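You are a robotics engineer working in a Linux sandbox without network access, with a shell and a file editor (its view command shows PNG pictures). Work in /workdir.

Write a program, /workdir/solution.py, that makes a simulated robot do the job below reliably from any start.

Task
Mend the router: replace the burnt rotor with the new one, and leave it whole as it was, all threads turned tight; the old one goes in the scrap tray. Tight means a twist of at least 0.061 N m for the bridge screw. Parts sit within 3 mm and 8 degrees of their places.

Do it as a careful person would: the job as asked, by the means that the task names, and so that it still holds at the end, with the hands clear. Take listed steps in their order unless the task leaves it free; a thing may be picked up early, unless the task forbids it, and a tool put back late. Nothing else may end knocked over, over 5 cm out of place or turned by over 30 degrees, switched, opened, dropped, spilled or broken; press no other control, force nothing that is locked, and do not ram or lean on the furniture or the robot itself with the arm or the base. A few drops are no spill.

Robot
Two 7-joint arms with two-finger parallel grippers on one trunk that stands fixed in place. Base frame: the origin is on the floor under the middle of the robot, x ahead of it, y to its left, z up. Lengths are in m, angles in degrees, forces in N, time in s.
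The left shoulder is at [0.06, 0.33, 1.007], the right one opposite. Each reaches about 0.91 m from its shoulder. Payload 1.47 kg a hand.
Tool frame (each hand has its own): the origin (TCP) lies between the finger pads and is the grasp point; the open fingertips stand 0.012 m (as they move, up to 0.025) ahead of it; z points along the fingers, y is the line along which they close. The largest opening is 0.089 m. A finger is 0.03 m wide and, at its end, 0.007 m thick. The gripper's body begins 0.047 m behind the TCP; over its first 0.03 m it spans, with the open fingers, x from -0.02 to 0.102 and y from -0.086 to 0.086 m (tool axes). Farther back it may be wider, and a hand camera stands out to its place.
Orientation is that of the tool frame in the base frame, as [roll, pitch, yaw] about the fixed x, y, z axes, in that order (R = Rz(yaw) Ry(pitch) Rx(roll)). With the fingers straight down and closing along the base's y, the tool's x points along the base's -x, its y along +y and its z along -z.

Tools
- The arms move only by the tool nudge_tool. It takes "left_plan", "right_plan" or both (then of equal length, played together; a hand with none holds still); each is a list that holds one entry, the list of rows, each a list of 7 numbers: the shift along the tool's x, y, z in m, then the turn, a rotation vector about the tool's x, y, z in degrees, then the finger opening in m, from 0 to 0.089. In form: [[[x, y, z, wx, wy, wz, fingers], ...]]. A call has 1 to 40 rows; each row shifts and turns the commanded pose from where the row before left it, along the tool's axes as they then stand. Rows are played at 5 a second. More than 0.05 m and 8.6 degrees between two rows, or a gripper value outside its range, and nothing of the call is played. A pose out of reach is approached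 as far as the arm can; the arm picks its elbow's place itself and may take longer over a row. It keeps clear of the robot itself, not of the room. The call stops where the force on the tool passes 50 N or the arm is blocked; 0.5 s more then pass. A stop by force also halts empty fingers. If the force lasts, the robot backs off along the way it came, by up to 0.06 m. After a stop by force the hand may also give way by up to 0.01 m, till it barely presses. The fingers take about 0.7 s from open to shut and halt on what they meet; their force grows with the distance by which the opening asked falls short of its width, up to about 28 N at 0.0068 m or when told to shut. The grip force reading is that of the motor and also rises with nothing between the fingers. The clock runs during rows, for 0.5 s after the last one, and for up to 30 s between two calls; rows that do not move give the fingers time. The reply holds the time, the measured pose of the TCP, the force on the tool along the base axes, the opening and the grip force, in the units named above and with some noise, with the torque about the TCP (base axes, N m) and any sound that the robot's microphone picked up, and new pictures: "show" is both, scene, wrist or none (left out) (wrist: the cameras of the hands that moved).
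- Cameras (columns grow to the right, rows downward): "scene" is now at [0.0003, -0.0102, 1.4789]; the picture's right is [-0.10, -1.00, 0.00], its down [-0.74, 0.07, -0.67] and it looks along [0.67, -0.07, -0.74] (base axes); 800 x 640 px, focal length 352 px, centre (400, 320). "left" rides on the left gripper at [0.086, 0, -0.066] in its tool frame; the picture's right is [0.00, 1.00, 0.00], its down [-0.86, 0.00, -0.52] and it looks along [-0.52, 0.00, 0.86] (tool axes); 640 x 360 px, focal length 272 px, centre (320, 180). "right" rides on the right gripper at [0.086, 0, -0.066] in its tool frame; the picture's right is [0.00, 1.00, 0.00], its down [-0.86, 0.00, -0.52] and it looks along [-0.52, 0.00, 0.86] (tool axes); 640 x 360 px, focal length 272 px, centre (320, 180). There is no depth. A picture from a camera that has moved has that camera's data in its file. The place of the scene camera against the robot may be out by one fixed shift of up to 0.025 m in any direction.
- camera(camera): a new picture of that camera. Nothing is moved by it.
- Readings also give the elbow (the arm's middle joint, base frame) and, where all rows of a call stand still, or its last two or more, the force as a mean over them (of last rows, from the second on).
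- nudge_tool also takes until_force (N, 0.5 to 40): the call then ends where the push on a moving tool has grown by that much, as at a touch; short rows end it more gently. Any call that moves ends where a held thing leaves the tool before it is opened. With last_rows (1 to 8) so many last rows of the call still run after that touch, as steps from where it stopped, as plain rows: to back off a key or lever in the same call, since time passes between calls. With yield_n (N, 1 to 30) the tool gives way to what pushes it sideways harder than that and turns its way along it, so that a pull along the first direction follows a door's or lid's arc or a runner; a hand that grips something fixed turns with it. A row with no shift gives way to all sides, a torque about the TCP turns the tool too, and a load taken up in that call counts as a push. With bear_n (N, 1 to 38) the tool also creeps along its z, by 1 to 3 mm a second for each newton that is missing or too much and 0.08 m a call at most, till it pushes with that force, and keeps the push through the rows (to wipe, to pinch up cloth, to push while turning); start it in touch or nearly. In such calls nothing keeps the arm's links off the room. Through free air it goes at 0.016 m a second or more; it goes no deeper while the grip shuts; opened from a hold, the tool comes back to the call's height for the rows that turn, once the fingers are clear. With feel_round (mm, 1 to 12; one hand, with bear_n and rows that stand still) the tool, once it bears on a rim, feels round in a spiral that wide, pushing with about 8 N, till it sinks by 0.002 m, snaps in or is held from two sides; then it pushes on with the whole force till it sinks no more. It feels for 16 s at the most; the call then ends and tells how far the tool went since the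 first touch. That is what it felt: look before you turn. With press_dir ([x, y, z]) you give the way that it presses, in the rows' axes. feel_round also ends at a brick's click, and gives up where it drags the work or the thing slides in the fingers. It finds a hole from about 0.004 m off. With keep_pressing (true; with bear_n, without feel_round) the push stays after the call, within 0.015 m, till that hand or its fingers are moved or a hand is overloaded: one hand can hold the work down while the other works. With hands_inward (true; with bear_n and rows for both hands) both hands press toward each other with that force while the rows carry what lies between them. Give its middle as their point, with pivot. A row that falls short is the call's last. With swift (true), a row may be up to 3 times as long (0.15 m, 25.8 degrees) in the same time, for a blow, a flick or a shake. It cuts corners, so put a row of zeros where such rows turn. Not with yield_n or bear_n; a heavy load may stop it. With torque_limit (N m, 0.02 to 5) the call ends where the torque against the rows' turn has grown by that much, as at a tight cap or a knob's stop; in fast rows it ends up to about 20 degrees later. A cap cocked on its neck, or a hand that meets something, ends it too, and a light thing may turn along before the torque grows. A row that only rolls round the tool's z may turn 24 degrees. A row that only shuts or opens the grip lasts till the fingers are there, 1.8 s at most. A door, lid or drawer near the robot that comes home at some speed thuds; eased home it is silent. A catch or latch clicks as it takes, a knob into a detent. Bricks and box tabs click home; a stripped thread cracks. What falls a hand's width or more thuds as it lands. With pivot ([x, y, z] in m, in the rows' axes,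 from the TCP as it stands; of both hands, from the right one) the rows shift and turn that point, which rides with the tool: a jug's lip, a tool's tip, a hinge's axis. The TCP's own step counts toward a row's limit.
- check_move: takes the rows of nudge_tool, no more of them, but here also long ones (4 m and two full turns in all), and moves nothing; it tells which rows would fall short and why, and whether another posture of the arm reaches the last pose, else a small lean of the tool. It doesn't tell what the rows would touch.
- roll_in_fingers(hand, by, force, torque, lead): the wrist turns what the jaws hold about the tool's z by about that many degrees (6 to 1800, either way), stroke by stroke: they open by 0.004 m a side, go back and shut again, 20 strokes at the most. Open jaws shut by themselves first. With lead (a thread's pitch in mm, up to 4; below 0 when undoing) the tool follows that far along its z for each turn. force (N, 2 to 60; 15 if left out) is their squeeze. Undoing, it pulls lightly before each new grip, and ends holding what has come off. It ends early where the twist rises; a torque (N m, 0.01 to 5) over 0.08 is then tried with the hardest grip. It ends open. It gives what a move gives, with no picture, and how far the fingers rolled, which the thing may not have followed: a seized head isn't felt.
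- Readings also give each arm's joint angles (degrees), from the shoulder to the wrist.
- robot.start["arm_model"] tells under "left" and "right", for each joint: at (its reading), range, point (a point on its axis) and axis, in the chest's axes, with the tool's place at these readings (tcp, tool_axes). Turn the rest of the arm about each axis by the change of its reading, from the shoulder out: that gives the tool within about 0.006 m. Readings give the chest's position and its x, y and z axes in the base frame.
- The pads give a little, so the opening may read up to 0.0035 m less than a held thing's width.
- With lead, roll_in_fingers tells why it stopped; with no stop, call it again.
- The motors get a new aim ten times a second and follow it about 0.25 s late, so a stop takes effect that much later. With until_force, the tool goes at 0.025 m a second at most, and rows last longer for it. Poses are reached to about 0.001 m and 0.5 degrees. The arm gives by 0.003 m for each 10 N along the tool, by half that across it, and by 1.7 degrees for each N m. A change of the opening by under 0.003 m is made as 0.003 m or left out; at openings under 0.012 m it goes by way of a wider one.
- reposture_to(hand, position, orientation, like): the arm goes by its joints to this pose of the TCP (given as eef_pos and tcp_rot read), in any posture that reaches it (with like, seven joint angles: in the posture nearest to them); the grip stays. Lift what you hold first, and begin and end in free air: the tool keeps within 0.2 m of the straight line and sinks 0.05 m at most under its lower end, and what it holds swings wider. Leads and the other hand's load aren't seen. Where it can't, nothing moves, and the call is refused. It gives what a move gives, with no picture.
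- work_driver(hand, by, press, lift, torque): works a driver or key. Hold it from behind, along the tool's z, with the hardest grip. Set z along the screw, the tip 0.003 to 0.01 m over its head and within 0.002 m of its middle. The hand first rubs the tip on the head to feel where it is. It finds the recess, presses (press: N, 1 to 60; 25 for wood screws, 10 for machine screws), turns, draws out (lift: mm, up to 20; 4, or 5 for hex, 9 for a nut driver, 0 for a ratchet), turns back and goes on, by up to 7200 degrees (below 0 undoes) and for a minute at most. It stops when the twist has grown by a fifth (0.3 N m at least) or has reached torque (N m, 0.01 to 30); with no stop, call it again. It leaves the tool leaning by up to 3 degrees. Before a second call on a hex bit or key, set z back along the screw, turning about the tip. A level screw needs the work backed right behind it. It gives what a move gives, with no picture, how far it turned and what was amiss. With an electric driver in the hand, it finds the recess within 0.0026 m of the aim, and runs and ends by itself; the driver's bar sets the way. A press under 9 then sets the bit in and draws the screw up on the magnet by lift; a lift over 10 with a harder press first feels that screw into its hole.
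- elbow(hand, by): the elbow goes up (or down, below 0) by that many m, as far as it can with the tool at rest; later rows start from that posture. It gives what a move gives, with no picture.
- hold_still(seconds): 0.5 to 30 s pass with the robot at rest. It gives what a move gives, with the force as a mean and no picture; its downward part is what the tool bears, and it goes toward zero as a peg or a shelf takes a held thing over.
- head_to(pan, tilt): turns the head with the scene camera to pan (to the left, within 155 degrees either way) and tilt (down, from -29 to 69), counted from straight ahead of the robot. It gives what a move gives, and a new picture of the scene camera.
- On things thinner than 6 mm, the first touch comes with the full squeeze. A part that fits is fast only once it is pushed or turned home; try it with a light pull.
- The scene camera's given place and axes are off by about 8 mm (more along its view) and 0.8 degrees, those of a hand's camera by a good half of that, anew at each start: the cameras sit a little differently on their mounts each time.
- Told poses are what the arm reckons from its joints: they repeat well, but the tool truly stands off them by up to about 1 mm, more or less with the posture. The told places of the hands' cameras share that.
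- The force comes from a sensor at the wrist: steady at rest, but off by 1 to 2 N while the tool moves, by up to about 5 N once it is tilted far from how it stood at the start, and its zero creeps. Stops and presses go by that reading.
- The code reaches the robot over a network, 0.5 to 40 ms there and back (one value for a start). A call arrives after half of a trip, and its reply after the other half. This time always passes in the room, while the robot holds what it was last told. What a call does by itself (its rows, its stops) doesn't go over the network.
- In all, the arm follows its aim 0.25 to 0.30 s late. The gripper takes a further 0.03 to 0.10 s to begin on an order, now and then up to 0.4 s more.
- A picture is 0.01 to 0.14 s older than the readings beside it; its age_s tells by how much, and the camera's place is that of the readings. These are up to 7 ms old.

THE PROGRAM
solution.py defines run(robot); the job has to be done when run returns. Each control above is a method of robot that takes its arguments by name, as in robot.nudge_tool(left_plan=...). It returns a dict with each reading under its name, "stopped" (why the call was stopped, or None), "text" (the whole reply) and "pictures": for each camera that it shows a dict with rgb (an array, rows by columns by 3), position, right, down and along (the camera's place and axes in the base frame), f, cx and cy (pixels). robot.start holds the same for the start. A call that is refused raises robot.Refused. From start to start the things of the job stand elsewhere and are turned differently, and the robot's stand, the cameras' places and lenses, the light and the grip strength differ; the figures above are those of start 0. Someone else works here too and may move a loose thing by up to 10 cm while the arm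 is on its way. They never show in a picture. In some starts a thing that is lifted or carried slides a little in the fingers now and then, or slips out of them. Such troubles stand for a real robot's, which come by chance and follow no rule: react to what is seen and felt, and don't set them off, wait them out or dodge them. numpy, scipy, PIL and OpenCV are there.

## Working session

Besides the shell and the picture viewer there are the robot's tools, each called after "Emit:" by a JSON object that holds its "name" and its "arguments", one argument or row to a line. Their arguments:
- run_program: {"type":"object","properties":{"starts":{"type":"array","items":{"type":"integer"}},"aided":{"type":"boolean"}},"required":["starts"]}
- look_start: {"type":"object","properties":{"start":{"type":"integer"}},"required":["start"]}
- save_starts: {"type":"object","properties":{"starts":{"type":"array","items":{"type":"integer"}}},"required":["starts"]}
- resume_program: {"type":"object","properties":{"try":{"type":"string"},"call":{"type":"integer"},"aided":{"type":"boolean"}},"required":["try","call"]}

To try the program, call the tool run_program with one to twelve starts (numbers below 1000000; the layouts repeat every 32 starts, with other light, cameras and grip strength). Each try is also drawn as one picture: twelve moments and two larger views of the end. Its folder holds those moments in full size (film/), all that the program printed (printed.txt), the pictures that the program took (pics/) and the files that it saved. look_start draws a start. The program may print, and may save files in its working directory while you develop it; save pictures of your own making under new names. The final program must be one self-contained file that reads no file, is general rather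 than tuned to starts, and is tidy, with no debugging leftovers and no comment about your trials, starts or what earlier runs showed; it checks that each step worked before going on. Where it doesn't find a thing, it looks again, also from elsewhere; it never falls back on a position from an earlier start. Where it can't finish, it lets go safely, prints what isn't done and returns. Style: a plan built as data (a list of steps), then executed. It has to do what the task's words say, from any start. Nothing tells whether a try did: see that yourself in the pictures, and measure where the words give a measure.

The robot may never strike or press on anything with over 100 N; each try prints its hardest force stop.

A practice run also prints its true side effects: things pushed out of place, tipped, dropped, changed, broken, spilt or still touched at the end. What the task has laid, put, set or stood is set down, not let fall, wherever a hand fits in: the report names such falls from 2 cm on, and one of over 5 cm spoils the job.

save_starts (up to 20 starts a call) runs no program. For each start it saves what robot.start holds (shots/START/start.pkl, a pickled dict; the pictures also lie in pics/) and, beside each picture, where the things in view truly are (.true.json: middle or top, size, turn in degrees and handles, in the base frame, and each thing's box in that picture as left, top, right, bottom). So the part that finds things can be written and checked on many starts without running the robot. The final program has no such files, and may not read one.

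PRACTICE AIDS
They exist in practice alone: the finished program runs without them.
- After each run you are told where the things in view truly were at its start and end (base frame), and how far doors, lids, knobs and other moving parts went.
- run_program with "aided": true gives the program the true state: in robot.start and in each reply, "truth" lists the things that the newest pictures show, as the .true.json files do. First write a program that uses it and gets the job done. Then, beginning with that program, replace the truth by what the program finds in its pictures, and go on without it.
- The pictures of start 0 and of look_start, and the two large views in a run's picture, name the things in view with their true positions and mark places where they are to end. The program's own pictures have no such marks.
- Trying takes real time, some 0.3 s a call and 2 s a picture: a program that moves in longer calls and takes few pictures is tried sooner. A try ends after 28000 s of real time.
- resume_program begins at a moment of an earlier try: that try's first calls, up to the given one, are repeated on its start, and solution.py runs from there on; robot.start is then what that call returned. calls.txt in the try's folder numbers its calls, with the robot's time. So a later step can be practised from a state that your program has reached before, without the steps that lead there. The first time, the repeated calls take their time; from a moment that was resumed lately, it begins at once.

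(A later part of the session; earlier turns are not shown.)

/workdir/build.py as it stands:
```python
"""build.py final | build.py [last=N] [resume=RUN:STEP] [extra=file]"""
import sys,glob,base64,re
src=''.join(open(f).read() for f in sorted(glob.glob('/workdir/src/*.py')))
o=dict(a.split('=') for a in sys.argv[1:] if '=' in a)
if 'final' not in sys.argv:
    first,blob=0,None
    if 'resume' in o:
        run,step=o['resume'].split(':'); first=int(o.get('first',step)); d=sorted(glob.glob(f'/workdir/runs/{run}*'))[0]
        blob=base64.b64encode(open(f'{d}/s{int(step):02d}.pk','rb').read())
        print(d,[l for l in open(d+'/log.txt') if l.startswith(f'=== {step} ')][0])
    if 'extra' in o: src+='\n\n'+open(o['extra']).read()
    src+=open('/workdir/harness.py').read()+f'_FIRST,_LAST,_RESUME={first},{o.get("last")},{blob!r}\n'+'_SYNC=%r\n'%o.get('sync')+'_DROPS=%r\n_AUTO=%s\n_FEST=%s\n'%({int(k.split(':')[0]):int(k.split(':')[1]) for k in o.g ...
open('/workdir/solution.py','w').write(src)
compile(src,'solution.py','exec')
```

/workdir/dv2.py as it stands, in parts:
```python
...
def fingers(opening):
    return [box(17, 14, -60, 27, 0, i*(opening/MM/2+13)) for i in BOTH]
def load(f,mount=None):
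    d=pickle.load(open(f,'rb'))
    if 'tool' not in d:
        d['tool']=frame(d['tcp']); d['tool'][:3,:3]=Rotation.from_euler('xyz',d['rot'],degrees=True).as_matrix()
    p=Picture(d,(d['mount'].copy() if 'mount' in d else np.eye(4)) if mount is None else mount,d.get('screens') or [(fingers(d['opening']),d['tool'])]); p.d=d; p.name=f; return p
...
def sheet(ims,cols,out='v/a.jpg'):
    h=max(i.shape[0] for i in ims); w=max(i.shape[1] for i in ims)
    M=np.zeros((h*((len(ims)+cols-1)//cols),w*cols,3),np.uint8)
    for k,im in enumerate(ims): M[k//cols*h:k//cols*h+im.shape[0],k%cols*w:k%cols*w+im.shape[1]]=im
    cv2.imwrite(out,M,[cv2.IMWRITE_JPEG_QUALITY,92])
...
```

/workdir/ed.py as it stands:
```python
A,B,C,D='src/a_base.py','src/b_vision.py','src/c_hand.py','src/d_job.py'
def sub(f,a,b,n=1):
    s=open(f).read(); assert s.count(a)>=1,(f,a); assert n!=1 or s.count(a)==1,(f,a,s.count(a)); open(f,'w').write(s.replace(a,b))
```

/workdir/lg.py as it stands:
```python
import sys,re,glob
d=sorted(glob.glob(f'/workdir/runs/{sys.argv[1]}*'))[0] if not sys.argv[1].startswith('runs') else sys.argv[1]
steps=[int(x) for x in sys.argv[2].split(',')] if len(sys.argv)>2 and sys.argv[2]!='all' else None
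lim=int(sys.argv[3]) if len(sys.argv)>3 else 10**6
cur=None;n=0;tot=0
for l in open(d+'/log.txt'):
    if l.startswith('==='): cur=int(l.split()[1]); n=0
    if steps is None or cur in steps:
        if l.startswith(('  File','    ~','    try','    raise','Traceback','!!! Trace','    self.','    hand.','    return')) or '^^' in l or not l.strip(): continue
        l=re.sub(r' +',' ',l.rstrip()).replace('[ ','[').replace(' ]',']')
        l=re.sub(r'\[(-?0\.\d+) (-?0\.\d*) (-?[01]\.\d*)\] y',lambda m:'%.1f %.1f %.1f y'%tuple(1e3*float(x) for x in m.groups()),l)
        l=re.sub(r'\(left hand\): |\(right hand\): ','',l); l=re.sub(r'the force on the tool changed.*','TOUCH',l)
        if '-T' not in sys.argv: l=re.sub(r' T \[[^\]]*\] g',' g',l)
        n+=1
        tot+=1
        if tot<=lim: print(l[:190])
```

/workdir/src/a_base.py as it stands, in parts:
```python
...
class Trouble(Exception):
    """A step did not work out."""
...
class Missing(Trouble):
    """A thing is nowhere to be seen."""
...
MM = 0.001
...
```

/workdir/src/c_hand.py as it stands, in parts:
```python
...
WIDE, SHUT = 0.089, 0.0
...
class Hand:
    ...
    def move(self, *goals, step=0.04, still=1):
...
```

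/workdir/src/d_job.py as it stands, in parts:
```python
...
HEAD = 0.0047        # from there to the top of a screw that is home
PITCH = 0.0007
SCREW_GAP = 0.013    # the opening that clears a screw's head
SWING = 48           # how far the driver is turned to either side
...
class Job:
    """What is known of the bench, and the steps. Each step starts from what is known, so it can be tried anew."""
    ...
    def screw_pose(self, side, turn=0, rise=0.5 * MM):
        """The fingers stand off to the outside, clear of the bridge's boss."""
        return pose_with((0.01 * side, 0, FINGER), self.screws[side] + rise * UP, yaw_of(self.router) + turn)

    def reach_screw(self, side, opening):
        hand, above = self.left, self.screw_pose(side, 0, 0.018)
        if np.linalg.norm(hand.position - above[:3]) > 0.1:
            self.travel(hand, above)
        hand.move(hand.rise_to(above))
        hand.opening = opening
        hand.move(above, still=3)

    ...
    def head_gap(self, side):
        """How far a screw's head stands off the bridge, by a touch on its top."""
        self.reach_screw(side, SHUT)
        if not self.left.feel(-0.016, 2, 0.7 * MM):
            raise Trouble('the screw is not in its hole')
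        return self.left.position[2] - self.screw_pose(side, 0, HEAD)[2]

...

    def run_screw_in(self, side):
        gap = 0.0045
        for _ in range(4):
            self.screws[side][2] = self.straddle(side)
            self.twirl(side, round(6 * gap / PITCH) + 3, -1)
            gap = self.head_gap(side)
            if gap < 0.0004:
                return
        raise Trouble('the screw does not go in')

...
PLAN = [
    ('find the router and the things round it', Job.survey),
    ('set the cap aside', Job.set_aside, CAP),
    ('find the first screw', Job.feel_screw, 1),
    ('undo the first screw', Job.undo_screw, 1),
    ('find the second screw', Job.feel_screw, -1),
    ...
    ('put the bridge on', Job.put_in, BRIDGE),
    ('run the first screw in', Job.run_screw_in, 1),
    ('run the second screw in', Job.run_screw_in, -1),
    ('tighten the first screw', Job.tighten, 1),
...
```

```bash
cd /workdir && cat src/a_base.py
```

```text
"""Mends the router: swaps its burnt rotor for the new one and builds it up again.

The left hand takes the router apart and puts it together; the right hand tightens the bridge
screws with the hex driver. Shapes are in millimetres, everything else in metres and degrees.
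A frame is a 4 x 4 matrix; a hand's pose is [x, y, z, yaw, lean].
"""
from contextlib import suppress
from dataclasses import dataclass
from itertools import islice, product
from typing import NamedTuple

import cv2
import numpy as np
from scipy.ndimage import map_coordinates, maximum_filter
from scipy.spatial.transform import Rotation


class Trouble(Exception):
    """A step did not work out."""


class OutOfReach(Trouble):
    """An arm fell short of its goal."""


class Missing(Trouble):
    """A thing is nowhere to be seen."""


# ---------------------------------------------------------------- geometry

MM = 0.001
UP = np.array([0.0, 0.0, 1.0])
LEVEL = np.array([1.0, 1.0, 0.0])
SAME = np.eye(4)


def heading(yaw):
    return np.array([np.cos(np.radians(yaw)), np.sin(np.radians(yaw)), 0.0])


def bearing(vector):
    return np.degrees(np.arctan2(vector[1], vector[0]))


def nearest(angle, to, period=360):
    return angle + period * round((to - angle) / period)


def within(value, bounds, margin=0):
    return bounds[0] + margin < value < bounds[1] - margin


def frame(point=(0, 0, 0), turn=(0, 0, 0)):
    """The frame at a point, turned by a rotation vector."""
    matrix = np.eye(4)
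    matrix[:3, :3] = cv2.Rodrigues(np.radians(np.array(turn, float)))[0]
    matrix[:3, 3] = point
    return matrix


def upright(point, yaw=0.0):
    return frame(point, yaw * UP)


def apply(matrix, points):
    return np.asarray(points, float) @ matrix[:3, :3].T + matrix[:3, 3]


def origin(matrix):
    return matrix[:3, 3].copy()


def yaw_of(matrix, near=160, period=360):
    return nearest(bearing(matrix[:3, 1]) - 90, near, period)


def tilt_of(matrix):
    return np.degrees(np.arccos(np.clip(matrix[2, 2], -1, 1)))


def toppled(matrix):
    return tilt_of(matrix) > 40


def inverse(matrix):
    return np.linalg.inv(matrix)


def moved(place, change, about):
    """The place after a change that is given in a frame riding with it."""
    return place @ about @ change @ inverse(about)


def pose(point, yaw, lean=0.0):
    """Fingers down at lean 0; the camera sits behind the yaw's heading, a lean tips the fingers along it."""
    return np.array([*point, yaw, lean], float)


def raised(goal, height):
    return goal + np.r_[height * UP, 0, 0]


def tool_frame(goal):
    return upright(goal[:3], goal[3]) @ frame(turn=(0, 180 - goal[4], 0))


def pose_with(local, point, yaw, lean=0.0):
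    """The pose that brings a point of the tool frame to a point in the room."""
    return pose(point - apply(tool_frame(pose((0, 0, 0), yaw, lean)), local), yaw, lean)


# ---------------------------------------------------------------- the things

def box(half_x, half_y, bottom, top, x=0, y=0, corner=0.3):
    return corner, x, y, half_x, half_y, bottom, top


def cylinder(radius, bottom, top, x=0, y=0):
    return box(radius, radius, bottom, top, x, y, radius)


def lifted(shape, height):
    return [(*solid[:5], solid[5] + height, solid[6] + height) for solid in shape]


def circle(radius, count=8):
    return [radius * heading(360 * i / count)[:2] for i in range(count)]


def lying(along, height, tilt=90, spin=0):
    """The frame of a toppled thing, with the point of its axis that is so far along at a height over the origin."""
    return frame(height * MM * UP, (tilt, 0, 0)) @ upright(-along * MM * UP, spin)


BOTH = (-1, 1)
STANDING = (-70, 40)      # the hand's leans between which it can stand a thing on the bench


@dataclass(eq=False)
class Thing:
    """Its frame has the origin at its foot, and y along the line on which the fingers close on it."""
    name: str
    shape: list
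    marks: list                  # (colour, weight, height, spots): what it looks like from afar
    radius: float
    contrast: float = 1.0        # how well its edges show
    vivid: float = 0.7           # how well its colours show
    period: int = 0              # turn after which it looks the same; 0 if it is round
    postures: tuple = (SAME,)    # its frame over the bench as it stands, and as it lies when it has toppled
    seat: float = 0.0            # height of its foot over the bench when it is in its place
    grip: float = 0.0            # height of the grip over its foot
    other_grips: tuple = ()      # where else it can be taken when it has toppled
    depth: float = 0.0           # how far ahead of the TCP the pads take it
    width: float = 0.0           # the opening of the fingers on it
    leans: tuple = (-10, 10)     # between which the hand can put it in
    pull: float = 10.0           # N that it may take to lift it
    entry: float = 0.0           # height over its seat from which on it can catch
    guided: float = 0.0          # height over its seat under which it is guided, and may be pushed
    home: float = 0.003          # height over its seat under which nothing else can stop it

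    @property
    def height(self):
        return max(solid[6] for solid in self.shape) * MM

    @property
    def perches(self):
        """Its postures when it has fallen on the housing."""
        return [lying(self.height / MM / 2, height, tilt)
                for height in range(88, 150, 8) for tilt in (0, 22, 45, 68, 90)]

    def middle(self, place):
        return apply(place, self.height / 2 * UP)

    def width_for(self, place, way):
        """How wide it is between fingers that take it this way."""
        askew = self.period and abs(heading(way.yaw + 90) @ place[:3, 1]) < 0.99
        return 2 * self.radius if askew or way.grip in self.other_grips else self.width

    def turned_like(self, place, former):
        """Of the frames in which it looks the same, the one that is turned least from a former one."""
        yaw = yaw_of(place, yaw_of(former), self.period) if self.period else yaw_of(former)
        return place if toppled(place) else place @ frame(turn=(yaw - yaw_of(place)) * UP)


SCREW_SPAN = 0.023
BASE = ([box(61.7, 50, 0, 7.2, corner=5), cylinder(41, 7.2, 30.3), cylinder(32.9, 30.3, 78)]
        + [cylinder(4.1, 7.7, 8.7, 52 * i, 40 * j) for i in BOTH for j in BOTH])
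HOUSING = (BASE + [box(8, 10, 7.2, 30.3, 0, -45), cylinder(29.1, 78, 83)]
           + [cylinder(5.1, 83, 112, 23 * i) for i in BOTH])
ROTOR_SHAPE = [cylinder(3.9, 0, 119), cylinder(12, 18, 29), cylinder(17.1, 29, 67), cylinder(13.7, 67, 69),
               cylinder(11.3, 83, 99.3)]
ROTOR = dict(radius=0.018, seat=0.010, grip=0.091, other_grips=(0.048, 0.03), depth=0.017, width=0.0228, pull=8,
             entry=0.074, guided=0.06, home=0.007)

CAP = Thing('cap', [cylinder(32.9, 0.6, 51.5), cylinder(30, 51.5, 57.7), cylinder(20, 57.7, 73.6)],
            [('green', 1, 20, circle(24)), ('green', 1, 60, circle(14)), ('green', -1, 40, circle(70))],
            radius=0.034, postures=(SAME, lying(35, 33), lying(37, 37, 124), lying(37, 37, 180)), seat=0.078,
            grip=0.030, depth=0.010, width=0.066, pull=30, entry=0.052, guided=0.02, home=0.015)
BRIDGE = Thing('bridge', [box(28.1, 9.2, 6, 13.3, corner=6), cylinder(11.9, 6, 22.4), cylinder(9.4, 22.4, 22.4),
                          cylinder(4.3, 22.4, 22.4)],
               [('grey', 1, 22, circle(8)), ('bench', -1, 13, [(x, y) for x in (-24, -16, 16, 24) for y in (-5, 5)]),
                ('bench', 1, 8, circle(48))],
               radius=0.028, period=180, postures=(SAME, lying(11, 11, 76)), seat=0.107, grip=0.014, depth=0.016,
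               width=0.024, pull=18, entry=0.018)
RING = Thing('brush ring', [cylinder(28.9, 0, 9.5), cylinder(14.7, 9.5, 9.5)]
             + [box(5.9, 7.1, 9.5, 22.2, 0, 21 * i) for i in BOTH],
             [('grey', 1, 9, [(15 * i, 15 * j) for i in BOTH for j in BOTH]), ('brass', 1, 21, [(0, -21), (0, 21)]),
              ('bench', 0.5, 5, circle(50))],
             radius=0.03, period=180, postures=(SAME, lying(11, 11, 180), lying(11, 13, 148, 90)), seat=0.084,
             grip=0.016, depth=0.0145, width=0.056, entry=0.028, guided=0.0255, home=0.008)
NEW_ROTOR = Thing('new rotor', ROTOR_SHAPE,
                  [('copper', 1, 73, circle(5, 4)), ('copper', 1, 92, circle(5, 4)), ('copper', 0.5, 24, circle(5, 4)),
                   ('bench', -0.5, 48, circle(5, 4)), ('copper', -1, 85, circle(40))],
                  vivid=0.35, postures=(SAME, lying(58, 17)), leans=STANDING, **ROTOR)
OLD_ROTOR = Thing('burnt rotor', ROTOR_SHAPE,
                  [('black', 1, height, circle(5, 4)) for height in (24, 46, 70, 92)]
                  + [('black', -1, height, circle(30)) for height in (5, 58, 111)],
                  contrast=0.7, vivid=0.8, postures=(SAME, lying(58, 19)), leans=(-110, 110), **ROTOR)
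ROTORS = NEW_ROTOR, OLD_ROTOR
DRIVER = Thing('driver',
               [cylinder(2, 0, 46), cylinder(9.5, 46, 52), cylinder(12, 52, 101.5), cylinder(9.5, 101.5, 107.5)],
               [('yellow', 1, 60, circle(5, 4)), ('yellow', 1, 100, circle(5, 4)), ('yellow', -1, 80, circle(35))],
               radius=0.014, postures=(frame(0.014 * UP), lying(80, 12)), seat=0.014, grip=0.084, other_grips=(0.064,),
               depth=0.008, width=0.025, leans=(-65, -15), entry=0.032, guided=0.04, home=0.015)
TRAY = Thing('scrap tray', [box(84, 44, 0, 28, corner=6)],
             [('red', 1, 16, [(x, y) for x in range(-72, 73, 24) for y in (-32, 0, 32)]),
              ('red', -1, 16, [(x, 62 * i) for x in (-60, 0, 60) for i in BOTH] + [(-102, 0), (102, 0)])],
             radius=0.095, period=180)
BODY = Thing('housing', HOUSING, [], radius=0.045)
RACK = Thing('rack', [box(12, 13, 14, 46), box(54, 15, 0, 14, 32)], [], radius=0.055)
ROUTER = Thing('router', BASE + lifted(CAP.shape, CAP.seat / MM),
               [('green', 1, 115, circle(18)), ('green', -1, 115, circle(70)),
                ('blue', 1, 7, list(product((-54, -44, 44, 54), (-36, 36)))),
                ('blue', -0.5, 7, list(product((-45, 45), (-62, 62))))],
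               radius=0.045, period=180)

# Middle and spread of log(red / green), log(blue / green) and log(green), counted from the bench's.
COLOURS = {
    'bench': ((0, 0, 0), (0.08, 0.07, 0.7)),
    'green': ((-0.03, -0.5, 0), (0.13, 0.2, 0.9)),
    'blue': ((-0.03, 0.32, -0.35), (0.13, 0.12, 0.7)),
    'red': ((1.1, 0.04, -0.75), (0.35, 0.17, 0.9)),
    'copper': ((0.69, -0.41, -0.4), (0.24, 0.2, 0.9)),
    'brass': ((0.48, -0.58, -0.1), (0.17, 0.2, 0.8)),
    'yellow': ((0.52, -1.2, -0.1), (0.25, 0.4, 0.9)),
    'grey': ((0.21, 0.1, 0.2), (0.09, 0.11, 0.7)),
    'black': ((0.29, 0.08, -0.95), (0.2, 0.15, 0.75)),
}
```

```bash
cd /workdir && python lg.py 056_start134 11,12 70; cat harness.py | head -120
```

```text
=== 11 put the bridge on (call 174, t 535)
 175 537.3 travel.move l n9 536.5 129.3 949.5 y99 l0 e [-0.4 0.2 -0.5] F [0.1 0.3 -0.2] g 0.0439
 picture p11_032.pkl
 177 539.2 pick_up.move l n6 536.4 129.3 810.1 y99 l0 e [-0.5 0.2 -0.6] F [0.1 0.1 0.] g 0.0439
 picture p11_033.pkl
 179 540.5 pick_up.move l n3 536.5 129.2 807.2 y99 l0 e [-0.4 0.1 -0.5] F [-0.1 0.4 0.] g 0.0439
 180 543.7 grasp.feel l n13 537.0 129.1 769.3 y99 l0 e [0.1 0. -0.] F [-0.2 0.4 0.1] g 0.0439
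 181 545.2 grasp.fingers l n4 537.0 129.1 769.2 y99 l0 e [0.1 0. -0.1] F [-0.2 0.3 0.] g 0.0235
 T bridge screw [(0.532, 0.153, 0.75, 143.0, 0), (0.541, 0.108, 0.75, 153.0, 0)]
 picture p11_034.pkl
 GRASP bridge [-0.18 0.00 29.90 | 0.00 179.70 0.00] mount [0.18 0.30 -0.20 | -0.00 0.00 0.00]
 183 548.7 lift.feel l n14 536.8 128.6 809.0 y99 l0 e [-0.1 -0.5 -0.3] F [-0.3 0.3 -0.6] g 0.0235
 T bearing bridge [(0.536, 0.13, 0.791, -80.0, 0)]
 T bridge screw [(0.532, 0.153, 0.787, 143.0, 0), (0.541, 0.107, 0.787, 153.0, 0)]
 184 551.8 travel.move l n12 648.7 -7.2 925.9 y99 l-0 e [0.1 -0.4 1.] F [-0.2 0.5 -0.5] g 0.0235 J[43 49 -26 54 20 80 -60]
 T bearing bridge [(0.649, -0.006, 0.908, -80.0, 0)]
 T bridge screw [(0.644, 0.017, 0.904, 143.0, 0), (0.653, -0.029, 0.904, 153.0, 0)]
 picture p11_035.pkl
 support look_in_hand 0.47
 support look_in_hand 0.43
 HELD bridge change [-0.00 -0.00 -0.30 | 0.00 -0.55 0.00]
 186 553.2 insert.move l n3 648.9 -6.7 909.0 y99 l-0 e [0.3 0.1 -0.2] F [0.1 0.2 -0.4] g 0.0235
 T bearing bridge [(0.649, -0.006, 0.891, -80.0, 0)]
 T bridge screw [(0.644, 0.017, 0.887, 143.0, 0), (0.653, -0.028, 0.887, 153.0, 0)]
 187 560.6 insert.feel l n38 648.5 -6.9 876.3 y99 l-0 e [-0.1 -0.1 5.1] F [0.3 0.4 0.2] g 0.0235 34 TOUCH
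 T new rotor [(0.649, -0.006, 0.81, -121.0, 0)]
 T bearing bridge [(0.648, -0.006, 0.858, -80.0, 1)]
 T bridge screw [(0.645, 0.017, 0.859, 143.0, 0), (0.651, -0.03, 0.862, 156.0, 16)]
 188 562.2 let_go.fingers l n4 648.4 -6.9 876.3 y99 l-0 e [-0.2 -0.1 0.] F [-0.1 0.3 0.2] g 0.0413
 T bearing bridge [(0.648, -0.006, 0.858, -80.0, 0)]
 T bridge screw [(0.645, 0.017, 0.859, 143.0, 0), (0.651, -0.029, 0.862, 156.0, 14)]
 189 563.8 release.move l n5 648.6 -6.5 926.6 y99 l-0 e [0. 0.3 0.3] F [-0.3 0.1 -0.1] g 0.0413
 picture p11_036.pkl
 support release 0.43
=== 12 run the first screw in (call 190, t 564)
 191 564.8 reach_screw.move l n2 648.5 -6.6 926.4 y99 l-0 e [-0.1 0.2 0.1] F [-0.4 0. -0.1] g 0.0413
 192 566.4 reach_screw.move l n5 643.8 25.5 902.9 y99 l0 e [0.3 -0.3 0.3] F [-0.3 0.1 0.] g 0.0163
 193 573.0 straddle.feel l n39 643.7 25.6 884.4 y99 l0 e [0.2 -0.2 8.8] F [-0.3 0.4 0.5] g 0.0163 30 TOUCH
 T bearing bridge [(0.649, -0.006, 0.858, -81.0, 0)]
 T bridge screw [(0.645, 0.017, 0.859, 143.0, 0), (0.651, -0.03, 0.862, 156.0, 13)]
 194 573.9 straddle.move l n2 643.7 25.6 885.6 y99 l0 e [0.2 -0.2 0.2] F [-0.3 0.5 0.] g 0.0163
 T new rotor [(0.649, -0.006, 0.81, -121.0, 1)]
 T bridge screw [(0.645, 0.017, 0.859, 143.0, 0), (0.651, -0.029, 0.862, 157.0, 12)]
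 195 575.5 straddle.fingers l n4 643.5 25.5 885.6 y99 l0 e [0. -0.3 0.2] F [-1.4 0.4 -0.1] g 0.0079
 T bridge screw [(0.645, 0.017, 0.859, 142.0, 0), (0.651, -0.029, 0.862, 157.0, 12)]
 196 577.1 straddle.fingers l n4 643.5 25.6 885.6 y99 l0 e [0. -0.2 0.2] F [-0.2 0.5 -0.1] g 0.0127
 T bridge screw [(0.645, 0.017, 0.859, 143.0, 0), (0.651, -0.029, 0.862, 157.0, 12)]
 197 578.7 twirl.move l n5 638.3 23.9 885.3 y129 l0 e [-0.5 0.2 -0.4] F [0.1 0.3 -0.1] g 0.0127
 198 588.9 run_screw_in.twirl l n40 638.6 23.4 885.3 y129 l0 e [-0.2 -0.3 -0.4] F [-0.2 0.4 -0.3] g 0.0127
 T new rotor [(0.649, -0.006, 0.81, -122.0, 1)]
 T bearing bridge [(0.649, -0.007, 0.858, -81.0, 0)]
 T bridge screw [(0.645, 0.017, 0.859, -91.0, 0), (0.653, -0.029, 0.863, 1.0, 41)]
 199 599.3 run_screw_in.twirl l n40 638.3 23.5 885.6 y129 l0 e [-0.5 -0.2 -0.1] F [0. 0.4 -0.2] g 0.0127 thud
 T bearing bridge [(0.649, -0.006, 0.858, -81.0, 1)]
 T bridge screw [(0.645, 0.017, 0.858, 29.0, 0), (0.581, -0.063, 0.743, -96.0, 83)]
 200 610.2 run_screw_in.twirl l n40 639.1 23.8 886.1 y129 l0 e [0.3 0.1 0.4] F [-0.1 0.3 -0.3] g 0.0127
 T bearing bridge [(0.649, -0.007, 0.858, -81.0, 1)]
 T bridge screw [(0.645, 0.017, 0.858, 151.0, 0), (0.581, -0.063, 0.743, -96.0, 83)]
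 201 620.6 run_screw_in.twirl l n40 639.1 23.6 886.4 y129 l0 e [0.3 -0.1 0.7] F [-0.1 0.3 -0.2] g 0.0127
 T bearing bridge [(0.649, -0.006, 0.858, -81.0, 0)]
 T bridge screw [(0.645, 0.017, 0.857, -88.0, 0), (0.581, -0.063, 0.743, -96.0, 83)]
 202 631.5 run_screw_in.twirl l n40 638.5 23.7 885.6 y129 l0 e [-0.3 0. -0.1] F [0. 0.4 0.] g 0.0125
 T bearing bridge [(0.649, -0.006, 0.858, -81.0, 1)]
 T bridge screw [(0.645, 0.017, 0.857, 39.0, 0), (0.581, -0.063, 0.743, -96.0, 83)]
 203 641.7 run_screw_in.twirl l n40 639.0 23.8 885.9 y129 l0 e [0.2 0.1 0.2] F [0. 0.5 -0.3] g 0.0127
 T bearing bridge [(0.649, -0.006, 0.858, -81.0, 0)]
 T bridge screw [(0.645, 0.017, 0.856, 160.0, 0), (0.581, -0.063, 0.743, -96.0, 83)]
 204 651.9 run_screw_in.twirl l n40 638.7 24.4 885.6 y129 l0 e [-0.1 0.7 -0.1] F [0. 0.4 -0.2] g 0.0125
 T bearing bridge [(0.649, -0.007, 0.858, -81.0, 1)]
 T bridge screw [(0.645, 0.017, 0.856, -81.0, 0), (0.581, -0.063, 0.743, -96.0, 83)]


# ======================================================================= development harness
import sys, pickle as _pk, base64 as _b64, traceback as _tb, time as _time
np.set_printoptions(precision=4, suppress=True, linewidth=200)
class _D: handled={}; said=set(); calls=0; pics=0; step=0; truth={}; t=0; log=None; job=None
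def _log(*a):
    print(*a, file=_D.log); _D.log.flush()
def _six(F): return '[%s | %s]' % (' '.join('%.2f'%v for v in F[:3,3]*1e3), ' '.join('%.2f'%v for v in Rotation.from_matrix(F[:3,:3]).as_rotvec(degrees=True)))
def _truth(reply):
    seen={}
    for t in reply.get('truth') or []:
        if 'centre' not in t: continue
        seen.setdefault(t['name'],[]).append((*t['centre'],t['yaw'],t['tilt']))
    for n,v in seen.items():
        if _D.truth.get(n)!=v and n!='leaflet': _log('        T',n,v)
        o=_D.truth.get(n); th=_THINGS.get({'router cap':'cap','bearing bridge':'bridge','hex screwdriver':'driver'}.get(n,n))
        if o and th and _D.job and th in _D.job.places and _D.step!=_D.handled.get(th) and (np.linalg.norm(np.subtract(o[0][:3],v[0][:3]))>0.004 or abs(o[0][4]-v[0][4])>8) and (n,_D.step) not in _D.said:
            _D.said.add((n,_D.step)); print('  moved',n,'step',_D.step,'call',_D.calls,'d%.0f tilt %d'%(1e3*np.linalg.norm(np.subtract(o[0][:3],v[0][:3])),v[0][4]))
        _D.truth[n]=v
class _Robot:
    def __init__(s, robot): s._r=robot; s.start=robot.start; s.Refused=robot.Refused
    def __getattr__(s, name):
        f=getattr(s._r,name)
        def call(**kw):
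            r=_D.reply=f(**kw); _D.calls+=1; _D.t=r.get('time_s',_D.t)
            side='left' if 'left_plan' in kw or kw.get('camera')=='left' or kw.get('hand')=='left' else 'right'
            if name=='nudge_tool':
                h=getattr(_D.job,side); g=lambda k:np.array(r[f'{side}_{k}']); rows=kw[side+'_plan'][0]
                who=[f.name for f in _tb.extract_stack()[:-1] if f.name not in('run','play','<genexpr>','call','_dev_run','<module>','wrapped')][-2:]
                tool=frame(g('eef_pos'), Rotation.from_euler('xyz', g('tcp_rot'), True).as_rotvec(True))
                _log('%4d %6.1f %-24s %s n%-2d'%(_D.calls,_D.t,'.'.join(who),side[0],len(rows)),g('eef_pos'),'y%.0f l%.0f'%tuple(h.goal[3:]),'e',np.round((g('eef_pos')-h.goal[:3])*1e3,1),
                     'F',g('force'),'T',g('torque'),'g',g('opening'),'J%s'%np.round(g('joint angles')).astype(int) if len(rows)>10 and who[-1]=='move' else '',r.get('heard',''),(r['stopped'] or '')[14:70])
            if name=='reposture_to': _log('%4d %6.1f reposture'%(_D.calls,_D.t),side[0],np.array(r[f'{side}_eef_pos']),'J',np.round(r[f'{side}_joint angles']).astype(int),'E',np.round(r[f'{side}_elbow'],2),r['stopped'] or '')
            _truth(r); return r
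        return call
_look=Hand.look
def _dev_look(self,*a,**k):
    p=_look(self,*a,**k); _D.pics+=1; name='p%02d_%03d.pkl'%(_D.step,_D.pics); p.name=name
    _pk.dump(dict(_D.reply['pictures'][self.side],tool=self.tool,mount=self.mount.copy(),screens=p.screens,truth=_D.reply.get('truth'),opening=self.read('opening'),held=self.held if self.load else None,load=self.load and self.load.name,close=self.close_mount.copy()),open(name,'wb'))
    _log('     picture',name); return p
Hand.look=_dev_look
_find=find
def find(thing,pictures,*a,**k):
    t0=_time.process_time(); r=_find(thing,pictures,*a,**k)
    _log('     find',thing.name,None if r is None else (_six(r),'support %.2f'%_support(thing.shape,r,pictures,2)),'%.1fs'%(_time.process_time()-t0)); return r
_lih=Job.look_in_hand
def _dev_lih(self,hand):
    before=hand.held.copy(); _D.fit=None; _lih(self,hand); g=frame(hand.load.grip*UP)
    if _D.fit is not None: _log('     HELD',hand.load.name,'change',_six(inverse(hand.tool@before@g)@_D.fit@g),'' if np.allclose(before,hand.held) else 'TAKEN')
_fit=fit
def fit(*a,**k):
    _D.fit=_fit(*a,**k); return _D.fit
_support=support
def support(*a,**k):
    r=_support(*a,**k); who=sys._getframe(1).f_code.co_name
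    if who in('release','locate','look_in_hand'): _log('     support',who,'%.2f'%r,_six(a[1]) if who=='locate' else '')
    return r
_gap=Job.head_gap
def _dev_gap(self,side):
    r=_gap(self,side); _log('     GAP %.2f'%(r*1e3)); return r
Job.head_gap=_dev_gap
_lift=Job.lift
_D.lifts={}
def _dev_lift(self,hand,height):
    _D.handled[hand.load]=_D.step; name=hand.load.name; n=_D.lifts[name]=_D.lifts.get(name,0)+1
    _log('     GRASP',name,_six(hand.held),'mount',_six(inverse(hand.mount)@hand.close_mount))
    h=_DROPS.pop(_D.step,None)
    if h and h<0:
        _log('     INJECTED SLIDE'); print('injected slide',name,'step',_D.step,'h',h); load,hand.load=hand.load,None
        hand.fingers(hand.width+0.008); hand.move(raised(hand.goal,-h*MM),step=0.005); hand.fingers(SHUT); hand.load=load; h=None
    _lift(self,hand,height)
    if h:
        hand.move(hand.within_reach(raised(hand.goal,h*MM-height)),step=0.02)
        _log('     INJECTED DROP'); print('injected',name,'step',_D.step,'h',h)
        hand.play([hand.row(hand.goal,min(hand.read('opening')+0.012,WIDE)) for _ in range(4)]+[hand.row(hand.goal,SHUT) for _ in range(6)])
Job.lift=_dev_lift
_travel=Job.travel
_D.fest={}; _D.rng=np.random.default_rng(0)
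def _dev_travel(self,hand,goal):
    if hand.load and _D.fest.get(_D.step):
        self.engage(hand); path=self.low_way(hand,goal)
        if len(path)>4:
            _D.fest[_D.step]-=1; name=hand.load.name; k=int(_D.rng.integers(1,len(path)+1))
            rows=[r for g in path[:k] for r in hand.rows(g,0.04)]; wide=min(hand.read('opening')+0.012,WIDE)
            for r in rows[-2:]: r[6]=float(wide)
            _log('     INJECTED DROP'); print('drop',name,_D.step,'%d/%d'%(k,len(path)),'h%d'%(1e3*(origin(hand.aim@hand.held)[2]-BENCH)))
            hand.play(rows+[hand.row(hand.goal,wide) for _ in range(3)]+[hand.row(hand.goal,SHUT) for _ in range(6)])
    _travel(self,hand,goal)
Job.travel=_dev_travel
_evidence=evidence
def evidence(thing,place,*a):
    r=_evidence(thing,place,*a)
    if r>0.15: _log('     evidence %.2f'%r,np.round(thing.middle(place)*1e3),'tilt %.0f'%tilt_of(place))
    return r
_locate=Job.locate
def _dev_locate(self,thing):
    r=_locate(self,thing); n={'cap':'router cap','bridge':'bearing bridge','driver':'hex screwdriver'}.get(thing.name,thing.name); t=_D.truth.get(n)
    if t:
        d=np.linalg.norm(thing.middle(r)-t[0][:3])*1e3; _log('     LOCATED',thing.name,'d %.0f tilt %.0f true'%(d,tilt_of(r)),t[0])
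        if d>6 or abs(tilt_of(r)-t[0][4])>8: print('  LOCATED BADLY d%.0f tilt %.0f'%(d,tilt_of(r)),t[0])
    return r
Job.locate=_dev_locate
Job.look_in_hand=_dev_lih
_missed=Search.missed
def _dev_missed(self,spot): _log('     MISSED',np.round(spot*1e3,2)); _missed(self,spot)
Search.missed=_dev_missed
_twist=Job.twist
def _dev_twist(self):
    r=_twist(self); _log('     TWIST %.3f'%r); return r
Job.twist=_dev_twist
_THINGS={t.name:t for t in globals().values() if isinstance(t,Thing)}
class _P(_pk.Pickler):
    def persistent_id(s,o):
        if isinstance(o,Thing): return 'T'+o.name
        if isinstance(o,_Robot): return 'R'
        if isinstance(o,dict) and 'left_eef_pos' in o: return 'S'
def _save(job,name):
    def flat(o): return {k:v for k,v in o.__dict__.items()}
    st={k:v for k,v in job.__dict__.items() if k not in('left','right','overview','fumbles','search')}
```

```bash
cd /workdir && sed -n 120,170p harness.py; cat x7.py; ls runs/056_start134 | head -80
```

```text
    st={k:v for k,v in job.__dict__.items() if k not in('left','right','overview','fumbles','search')}
    st['_hands']={s:flat(getattr(job,s)) for s in('left','right')}
    st['_over']=[(cv2.imencode('.jpg',p.rgb,[1,92])[1].tobytes(),p.told,p.focal,p.middle,p.screens) for p in job.overview]
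    st['_calls']=_D.calls
    _P(open(name,'wb')).dump(st)
def _restore(job,robot,blob):
    import io
    class U(_pk.Unpickler):
        def persistent_load(s,i): return robot if i=='R' else robot.start if i=='S' else _THINGS[i[1:]]
    st=U(io.BytesIO(_b64.b64decode(blob))).load()
    for s,d in st.pop('_hands').items(): getattr(job,s).__dict__.update(d)
    job.overview[:]=[Picture(dict(rgb=cv2.imdecode(np.frombuffer(b,np.uint8),1),position=T[:3,3],right=T[:3,0],down=T[:3,1],along=T[:3,2],f=f,cx=m[0]+.5,cy=m[1]+.5),job.left.mount,sc) for b,T,f,m,sc in st.pop('_over')]
    job.search=Search((1.0*MM,0.6*MM),0.6*MM); _D.calls=st.pop('_calls'); job.__dict__.update(st)
def _wrap(number,name,step):
    def wrapped(job,*a):
        _D.step=number
        if not hasattr(_D,'done%d'%number): _save(job,'s%02d.pk'%number); setattr(_D,'done%d'%number,1)
        _log('=== %d %s (call %d, t %.0f)'%(number,name,_D.calls,_D.t))
        try: return step(job,*a)
        except Exception as e:
            _log('!!!',repr(e) if isinstance(e,Trouble) else _tb.format_exc())
            if not (_FEST and 'has slipped' in str(e)): print('! %d t%.0f'%(number,_D.t),str(e)[:70])
            raise
    return wrapped
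_run=run
_init=Job.__init__
def _dev_init(self,robot):
    _D.job=self; _init(self,robot)
    if _RESUME: _restore(self,robot,_RESUME)
    if _RESUME and _SYNC:
        for h in (self.left,self.right):
            sg=1 if h.side=='left' else -1; h.load=None; h.opening=float(h.read('opening'))
            h.goal=pose(h.position,h.middle_yaw+sg*h.read('joint angles')[6]); h.resync()
        if _SYNC in _THINGS and _THINGS[_SYNC] in self.places: self.lose(_THINGS[_SYNC])
Job.__init__=_dev_init
def run(robot):
    _D.log=open('log.txt','w'); _truth(robot.start)
    if _FEST:
        global TRIES; TRIES=20+_FEST[2]
        _D.rng=np.random.default_rng(int(robot.start['pictures']['scene']['rgb'][::7,::7].sum())+_FEST[0])
        _D.fest={int(st):_FEST[2] for st in _D.rng.choice(_FEST[3],_FEST[1],replace=False)}
    if _AUTO:
        rng=np.random.default_rng(int(robot.start['pictures']['scene']['rgb'][::7,::7].sum())+_AUTO[0])
        for st in rng.choice(_AUTO[2],_AUTO[1],replace=False): _DROPS[int(st)]=int(rng.uniform(*{1:(55,110),6:(30,80),7:(35,90),8:(80,140)}.get(st,(50,160))))
    PLAN[:]=[(name,_wrap(i,name,step),*a) for i,(name,step,*a) in enumerate(PLAN)][_FIRST:_LAST]
    try: _run(_Robot(robot))
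    except Exception: print('CRASH',_tb.format_exc()[-400:])
    T=_D.truth; b=T.get('burnt rotor'); n=T.get('new rotor'); r=T.get('brush ring'); sc=T.get('bridge screw')
    if n and r and np.hypot(n[0][0]-r[0][0],n[0][1]-r[0][1])>0.003: print('NEW ROTOR NOT IN',n,r)
    print('end: t',_D.t,'calls',_D.calls,'pictures',_D.pics)
from dv2 import *
ims=[]
for f in sys.argv[1:]:
    f=glob.glob('runs/'+f+'*')[0]
    p=load(f); im=p.rgb[...,::-1].copy(); cv2.putText(im,f[5:],(3,12),0,0.5,(0,255,255),1); ims.append(im)
sheet(ims,2 if len(ims)<5 else 3)
calls.txt
film
film.png
log.txt
p00_001.pkl
p00_002.pkl
p00_003.pkl
p00_004.pkl
p00_005.pkl
p00_006.pkl
p01_007.pkl
p01_008.pkl
p01_009.pkl
p06_010.pkl
p06_011.pkl
p06_012.pkl
p07_013.pkl
p07_014.pkl
p07_015.pkl
p08_016.pkl
p08_017.pkl
p08_018.pkl
p08_019.pkl
p09_020.pkl
p09_021.pkl
p09_022.pkl
p09_023.pkl
p09_024.pkl
p09_025.pkl
p10_026.pkl
p10_027.pkl
p10_028.pkl
p10_029.pkl
p10_030.pkl
p10_031.pkl
p11_032.pkl
p11_033.pkl
p11_034.pkl
p11_035.pkl
p11_036.pkl
pics
printed.txt
s00.pk
s01.pk
s02.pk
s03.pk
s04.pk
s05.pk
s06.pk
s07.pk
s08.pk
s09.pk
s10.pk
s11.pk
s12.pk
s13.pk
solution.py
```

```bash
cd /workdir && cat > z1.py <<'E'
from dv2 import *
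ims=[]
for f in sys.argv[1:]:
    f=glob.glob('runs/'+f+'*')[0]
    p=load(f); im=p.rgb[...,::-1].copy()
    im=cv2.resize(im[60:260,200:440],None,fx=3,fy=3,interpolation=cv2.INTER_CUBIC)
    cv2.putText(im,f[5:],(3,12),0,0.5,(0,255,255),1); ims.append(im)
sheet(ims,2)
E
PYTHONPATH=. python z1.py 056_start134/p11_035 056_start134/p11_036 056_start135/p11_035 056_start135/p11_036; ls runs | grep 056
cat > ex1.py <<'E'
def _right_screw(self, side):
    hand = self.left
    self.reach_screw(side, 0.026)
    for turn in (0, -30, 30, -30, 30):
        hand.move(self.screw_pose(side, turn, 2 * MM))
        hand.fingers(SHUT)
        hand.fingers(0.022)
    hand.move(self.screw_pose(side, 0, 2 * MM))
    self.head_gap(side)
PLAN[12]=('right', _right_screw, -1)
E
python build.py resume=056_start134:12 last=13 extra=ex1.py
```

```text
056_start131
056_start132
056_start133
056_start134
056_start135
056_start136
056_start137
056_start138
056_start140
056_start141
056_start157
056_start162
/workdir/runs/056_start134 === 12 run the first screw in (call 190, t 564)
Traceback (most recent call last):
  File "/workdir/z1.py", line 1, in <module>
    from dv2 import *
  File "/workdir/dv2.py", line 2, in <module>
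    exec(open('/workdir/src/a_base.py').read()+open('/workdir/src/b_vision.py').read())
    ~~~~^^^^^^^^^^^^^^^^^^^^^^^^^^^^^^^^^^^^^^^^^^^^^^^^^^^^^^^^^^^^^^^^^^^^^^^^^^^^^^^
  File "<string>", line 12, in <module>
ModuleNotFoundError: No module named 'cv2'
```

View /workdir/v/a.jpg

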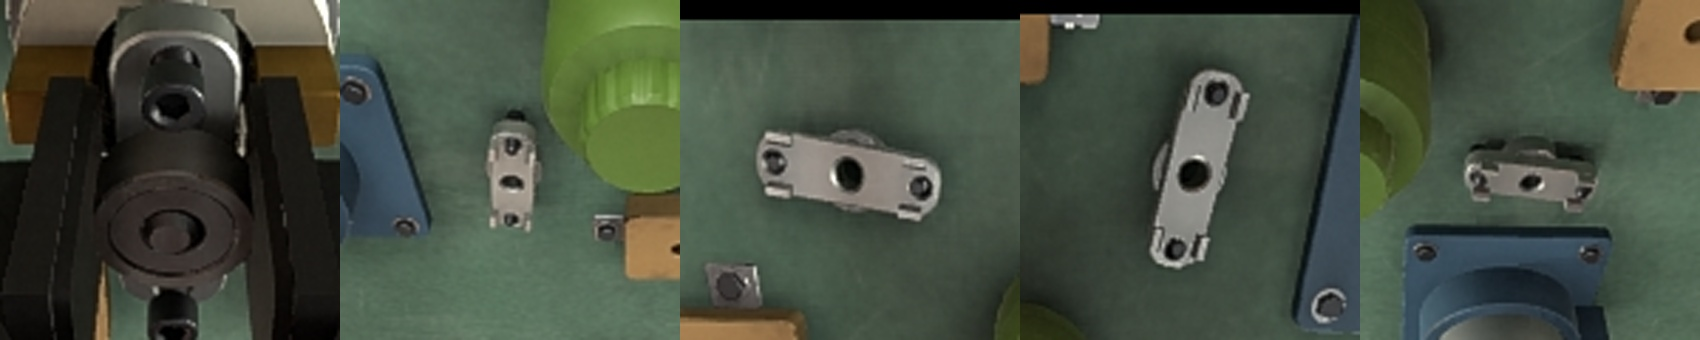

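```bash
cd /workdir && echo $PYTHONPATH; python z1.py 056_start134/p11_035 056_start134/p11_036 056_start135/p11_035 056_start135/p11_036
```

```text
(no output)
```

View /workdir/v/a.jpg

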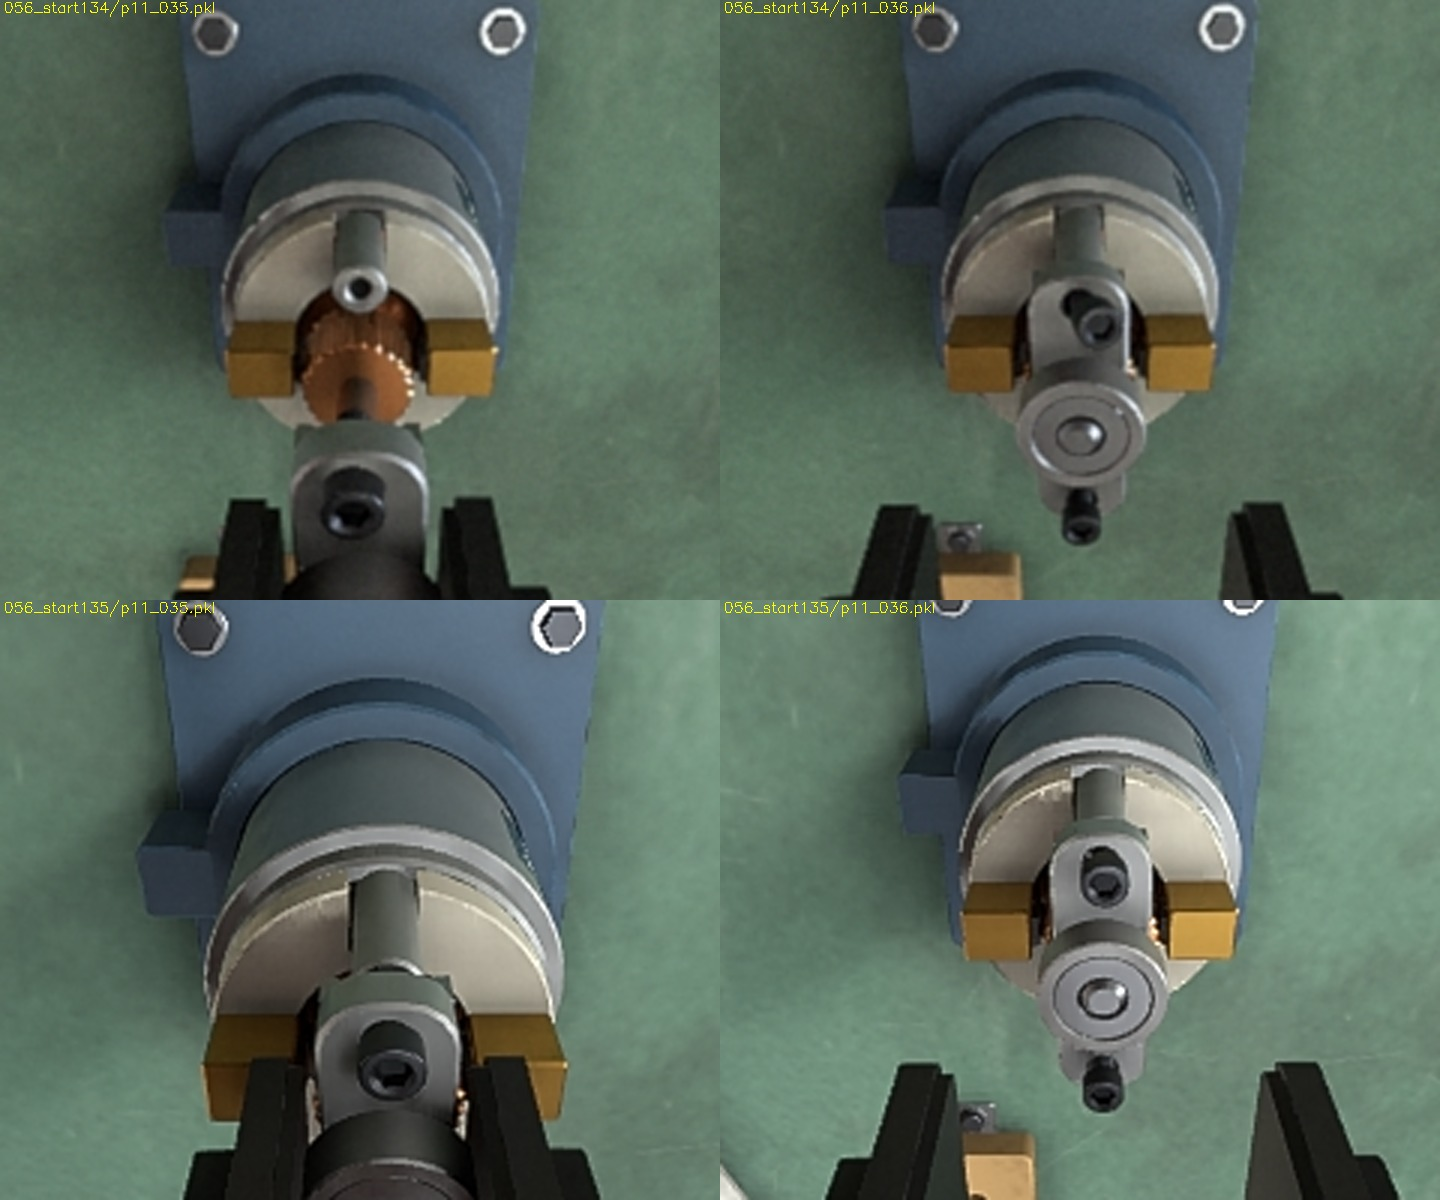

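Emit:
{"name": "resume_program", "arguments": {
  "try": "056_start134",
  "call": 190,
  "aided": true
}}

```text
start 134: the program ran to its end; ended at 600 s after 21 calls; force stops 0; side effects: none; picture: runs/057_start134/film.png
truly, at the start (base frame, m): new rotor middle [0.582, 0.232, 0.8], turned -122.0 degrees; router cap middle [0.649, -0.006, 0.856], turned -81.0 degrees; scrap tray inside top [0.51, -0.213, 0.744], turned -72.0 degrees; scrap tray middle [0.51, -0.213, 0.754], turned -72.0 degrees
truly, at the end (base frame, m): new rotor middle [0.649, -0.006, 0.81], turned -121.0 degrees; brush ring middle [0.649, -0.006, 0.835], turned -81.0 degrees; bearing bridge middle [0.648, -0.006, 0.858], turned -80.0 degrees; bridge screw middle [0.645, 0.017, 0.859], turned 143.0 degrees; bridge screw middle [0.652, -0.029, 0.859], turned 149.0 degrees; router cap middle [0.497, 0.29, 0.778], turned -81.0 degrees; burnt rotor middle [0.511, -0.209, 0.762], turned 18.0 degrees; scrap tray inside top [0.51, -0.213, 0.744], turned -72.0 degrees; hex screwdriver middle [0.732, -0.216, 0.808], turned -81.0 degrees; scrap tray middle [0.51, -0.213, 0.754], turned -72.0 degrees; leaflet middle [1.003, 0.004, 0.873], turned -92.0 degrees
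The router is mended.
end: t 600.4 calls 211 pictures 0
```

```bash
cd /workdir && python lg.py 057_start134 12 70
```

```text
=== 12 right (call 190, t 0)
 191 565.0 reach_screw.move l n2 648.4 -6.8 926.3 y99 l-0 e [-0.2 0. 0.] F [-0.1 0.2 -0.2] g 0.0413
 192 566.5 reach_screw.move l n5 653.4 -39.1 902.5 y99 l0 e [-0.3 0.3 -0.1] F [-0.4 0.5 0.1] g 0.0264
 193 567.6 _right_screw.move l n2 653.5 -39.7 886.5 y99 l0 e [-0.2 -0.3 -0.1] F [-0.1 0.4 0.] g 0.0264
 194 569.4 _right_screw.fingers l n4 653.7 -39.2 886.7 y99 l0 e [0. 0.2 0.1] F [-0.1 0. 0.1] g 0.0079
 T new rotor [(0.649, -0.006, 0.81, -121.0, 1)]
 T bridge screw [(0.645, 0.017, 0.859, 143.0, 0), (0.652, -0.028, 0.861, 153.0, 3)]
 195 571.0 _right_screw.fingers l n4 653.7 -39.2 886.7 y99 l0 e [0. 0.2 0.1] F [-0.2 0. 0.2] g 0.0221
 T bridge screw [(0.645, 0.017, 0.859, 143.0, 0), (0.652, -0.029, 0.859, 151.0, 0)]
 196 572.5 _right_screw.move l n5 648.6 -39.2 887.5 y69 l0 e [0.1 -0.4 0.9] F [-0.1 -0.3 0.1] g 0.0221
 197 574.1 _right_screw.fingers l n4 648.7 -38.4 887.0 y69 l0 e [0.2 0.4 0.4] F [-0.2 1.7 0.1] g 0.0079
 198 575.7 _right_screw.fingers l n4 648.7 -38.4 887.0 y69 l0 e [0.2 0.4 0.4] F [-0.1 0.3 -0.1] g 0.0221
 199 578.1 _right_screw.move l n9 658.3 -37.7 886.2 y129 l0 e [-0.1 -0.4 -0.4] F [-0.3 0.3 0.] g 0.0221
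 200 579.9 _right_screw.fingers l n4 658.3 -37.7 886.4 y129 l0 e [-0.1 -0.4 -0.2] F [0.2 0.5 0.] g 0.0079
 T bridge screw [(0.645, 0.017, 0.859, 143.0, 0), (0.652, -0.029, 0.859, 150.0, 0)]
 201 581.4 _right_screw.fingers l n4 658.3 -37.7 886.5 y129 l0 e [-0.1 -0.4 -0.1] F [-0.3 0.4 -0.2] g 0.0221
 202 583.8 _right_screw.move l n9 648.9 -38.6 886.7 y69 l0 e [0.4 0.2 0.1] F [0. 0.4 -0.1] g 0.0221
 203 585.6 _right_screw.fingers l n4 648.7 -38.5 886.6 y69 l0 e [0.2 0.3 0.] F [-1. 0.6 -0.1] g 0.0079
 T bridge screw [(0.645, 0.017, 0.859, 143.0, 0), (0.652, -0.029, 0.859, 149.0, 0)]
 204 587.1 _right_screw.fingers l n4 648.7 -38.5 886.6 y69 l0 e [0.2 0.3 0.] F [-0.1 0.3 0.1] g 0.0221
 205 589.5 _right_screw.move l n9 658.3 -38.1 886.6 y129 l0 e [-0.1 -0.8 0.] F [0.2 0.2 -0.4] g 0.0221
 206 591.1 _right_screw.fingers l n4 658.5 -37.6 886.7 y129 l0 e [0.1 -0.3 0.1] F [0.7 -0.7 0.2] g 0.0079
 207 592.7 _right_screw.fingers l n4 658.5 -37.6 886.8 y129 l0 e [0.1 -0.3 0.2] F [0. 0.3 0.] g 0.0221
 208 594.3 _right_screw.move l n5 653.8 -39.2 886.8 y99 l0 e [0.1 0.2 0.2] F [-0.1 0.3 0.] g 0.0221
 209 595.2 reach_screw.move l n2 653.4 -38.7 902.4 y99 l0 e [-0.3 0.7 -0.2] F [-0.1 0.5 -0.2] g 0.0221
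 210 596.8 reach_screw.move l n4 653.5 -38.9 903.3 y99 l0 e [-0.2 0.5 0.7] F [0. 0.5 -0.3] g 0.0
 211 600.4 head_gap.feel l n23 653.1 -38.8 893.8 y99 l0 e [-0.6 0.6 7.2] F [-0.2 0.1 -0.1] g 0.0 15 TOUCH
 GAP 4.50
```

```bash
cd /workdir && cp -r src old/src_057 && python - <<'E'
from ed import *
sub(D,"PITCH = 0.0007\n","LOOSE = 0.0045       # how much higher it stands at the start of its thread\nPITCH = 0.0007\n")
sub(D,'''    def run_screw_in(self, side):
        gap = 0.0045
''','''    def settle_screw(self, side):
        """Pinches a loose screw's head from three sides, which stands it straight and lets its tip into the hole."""
        hand = self.left
        self.reach_screw(side, 2 * SCREW_GAP)
        for turn in (0, -30, 30):
            hand.move(self.screw_pose(side, turn, LOOSE - MM))
            if hand.fingers(SHUT) < 0.006:
                raise Missing('the screw is not in the bridge')
            hand.fingers(0.022)
        if self.head_gap(side) > LOOSE + 0.002:
            raise Trouble('the screw has not dropped into its hole')

    def run_screw_in(self, side):
        gap = LOOSE
''')
sub(D,'''    ('run the first screw in', Job.run_screw_in, 1),
''','''    ('settle the first screw in its hole', Job.settle_screw, 1),
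    ('settle the second screw in its hole', Job.settle_screw, -1),
    ('run the first screw in', Job.run_screw_in, 1),
''')
E
awk 'length>120{print FILENAME": "FNR}' src/*.py; python build.py resume=056_start134:12
```

```text
/workdir/runs/056_start134 === 12 run the first screw in (call 190, t 564)
```

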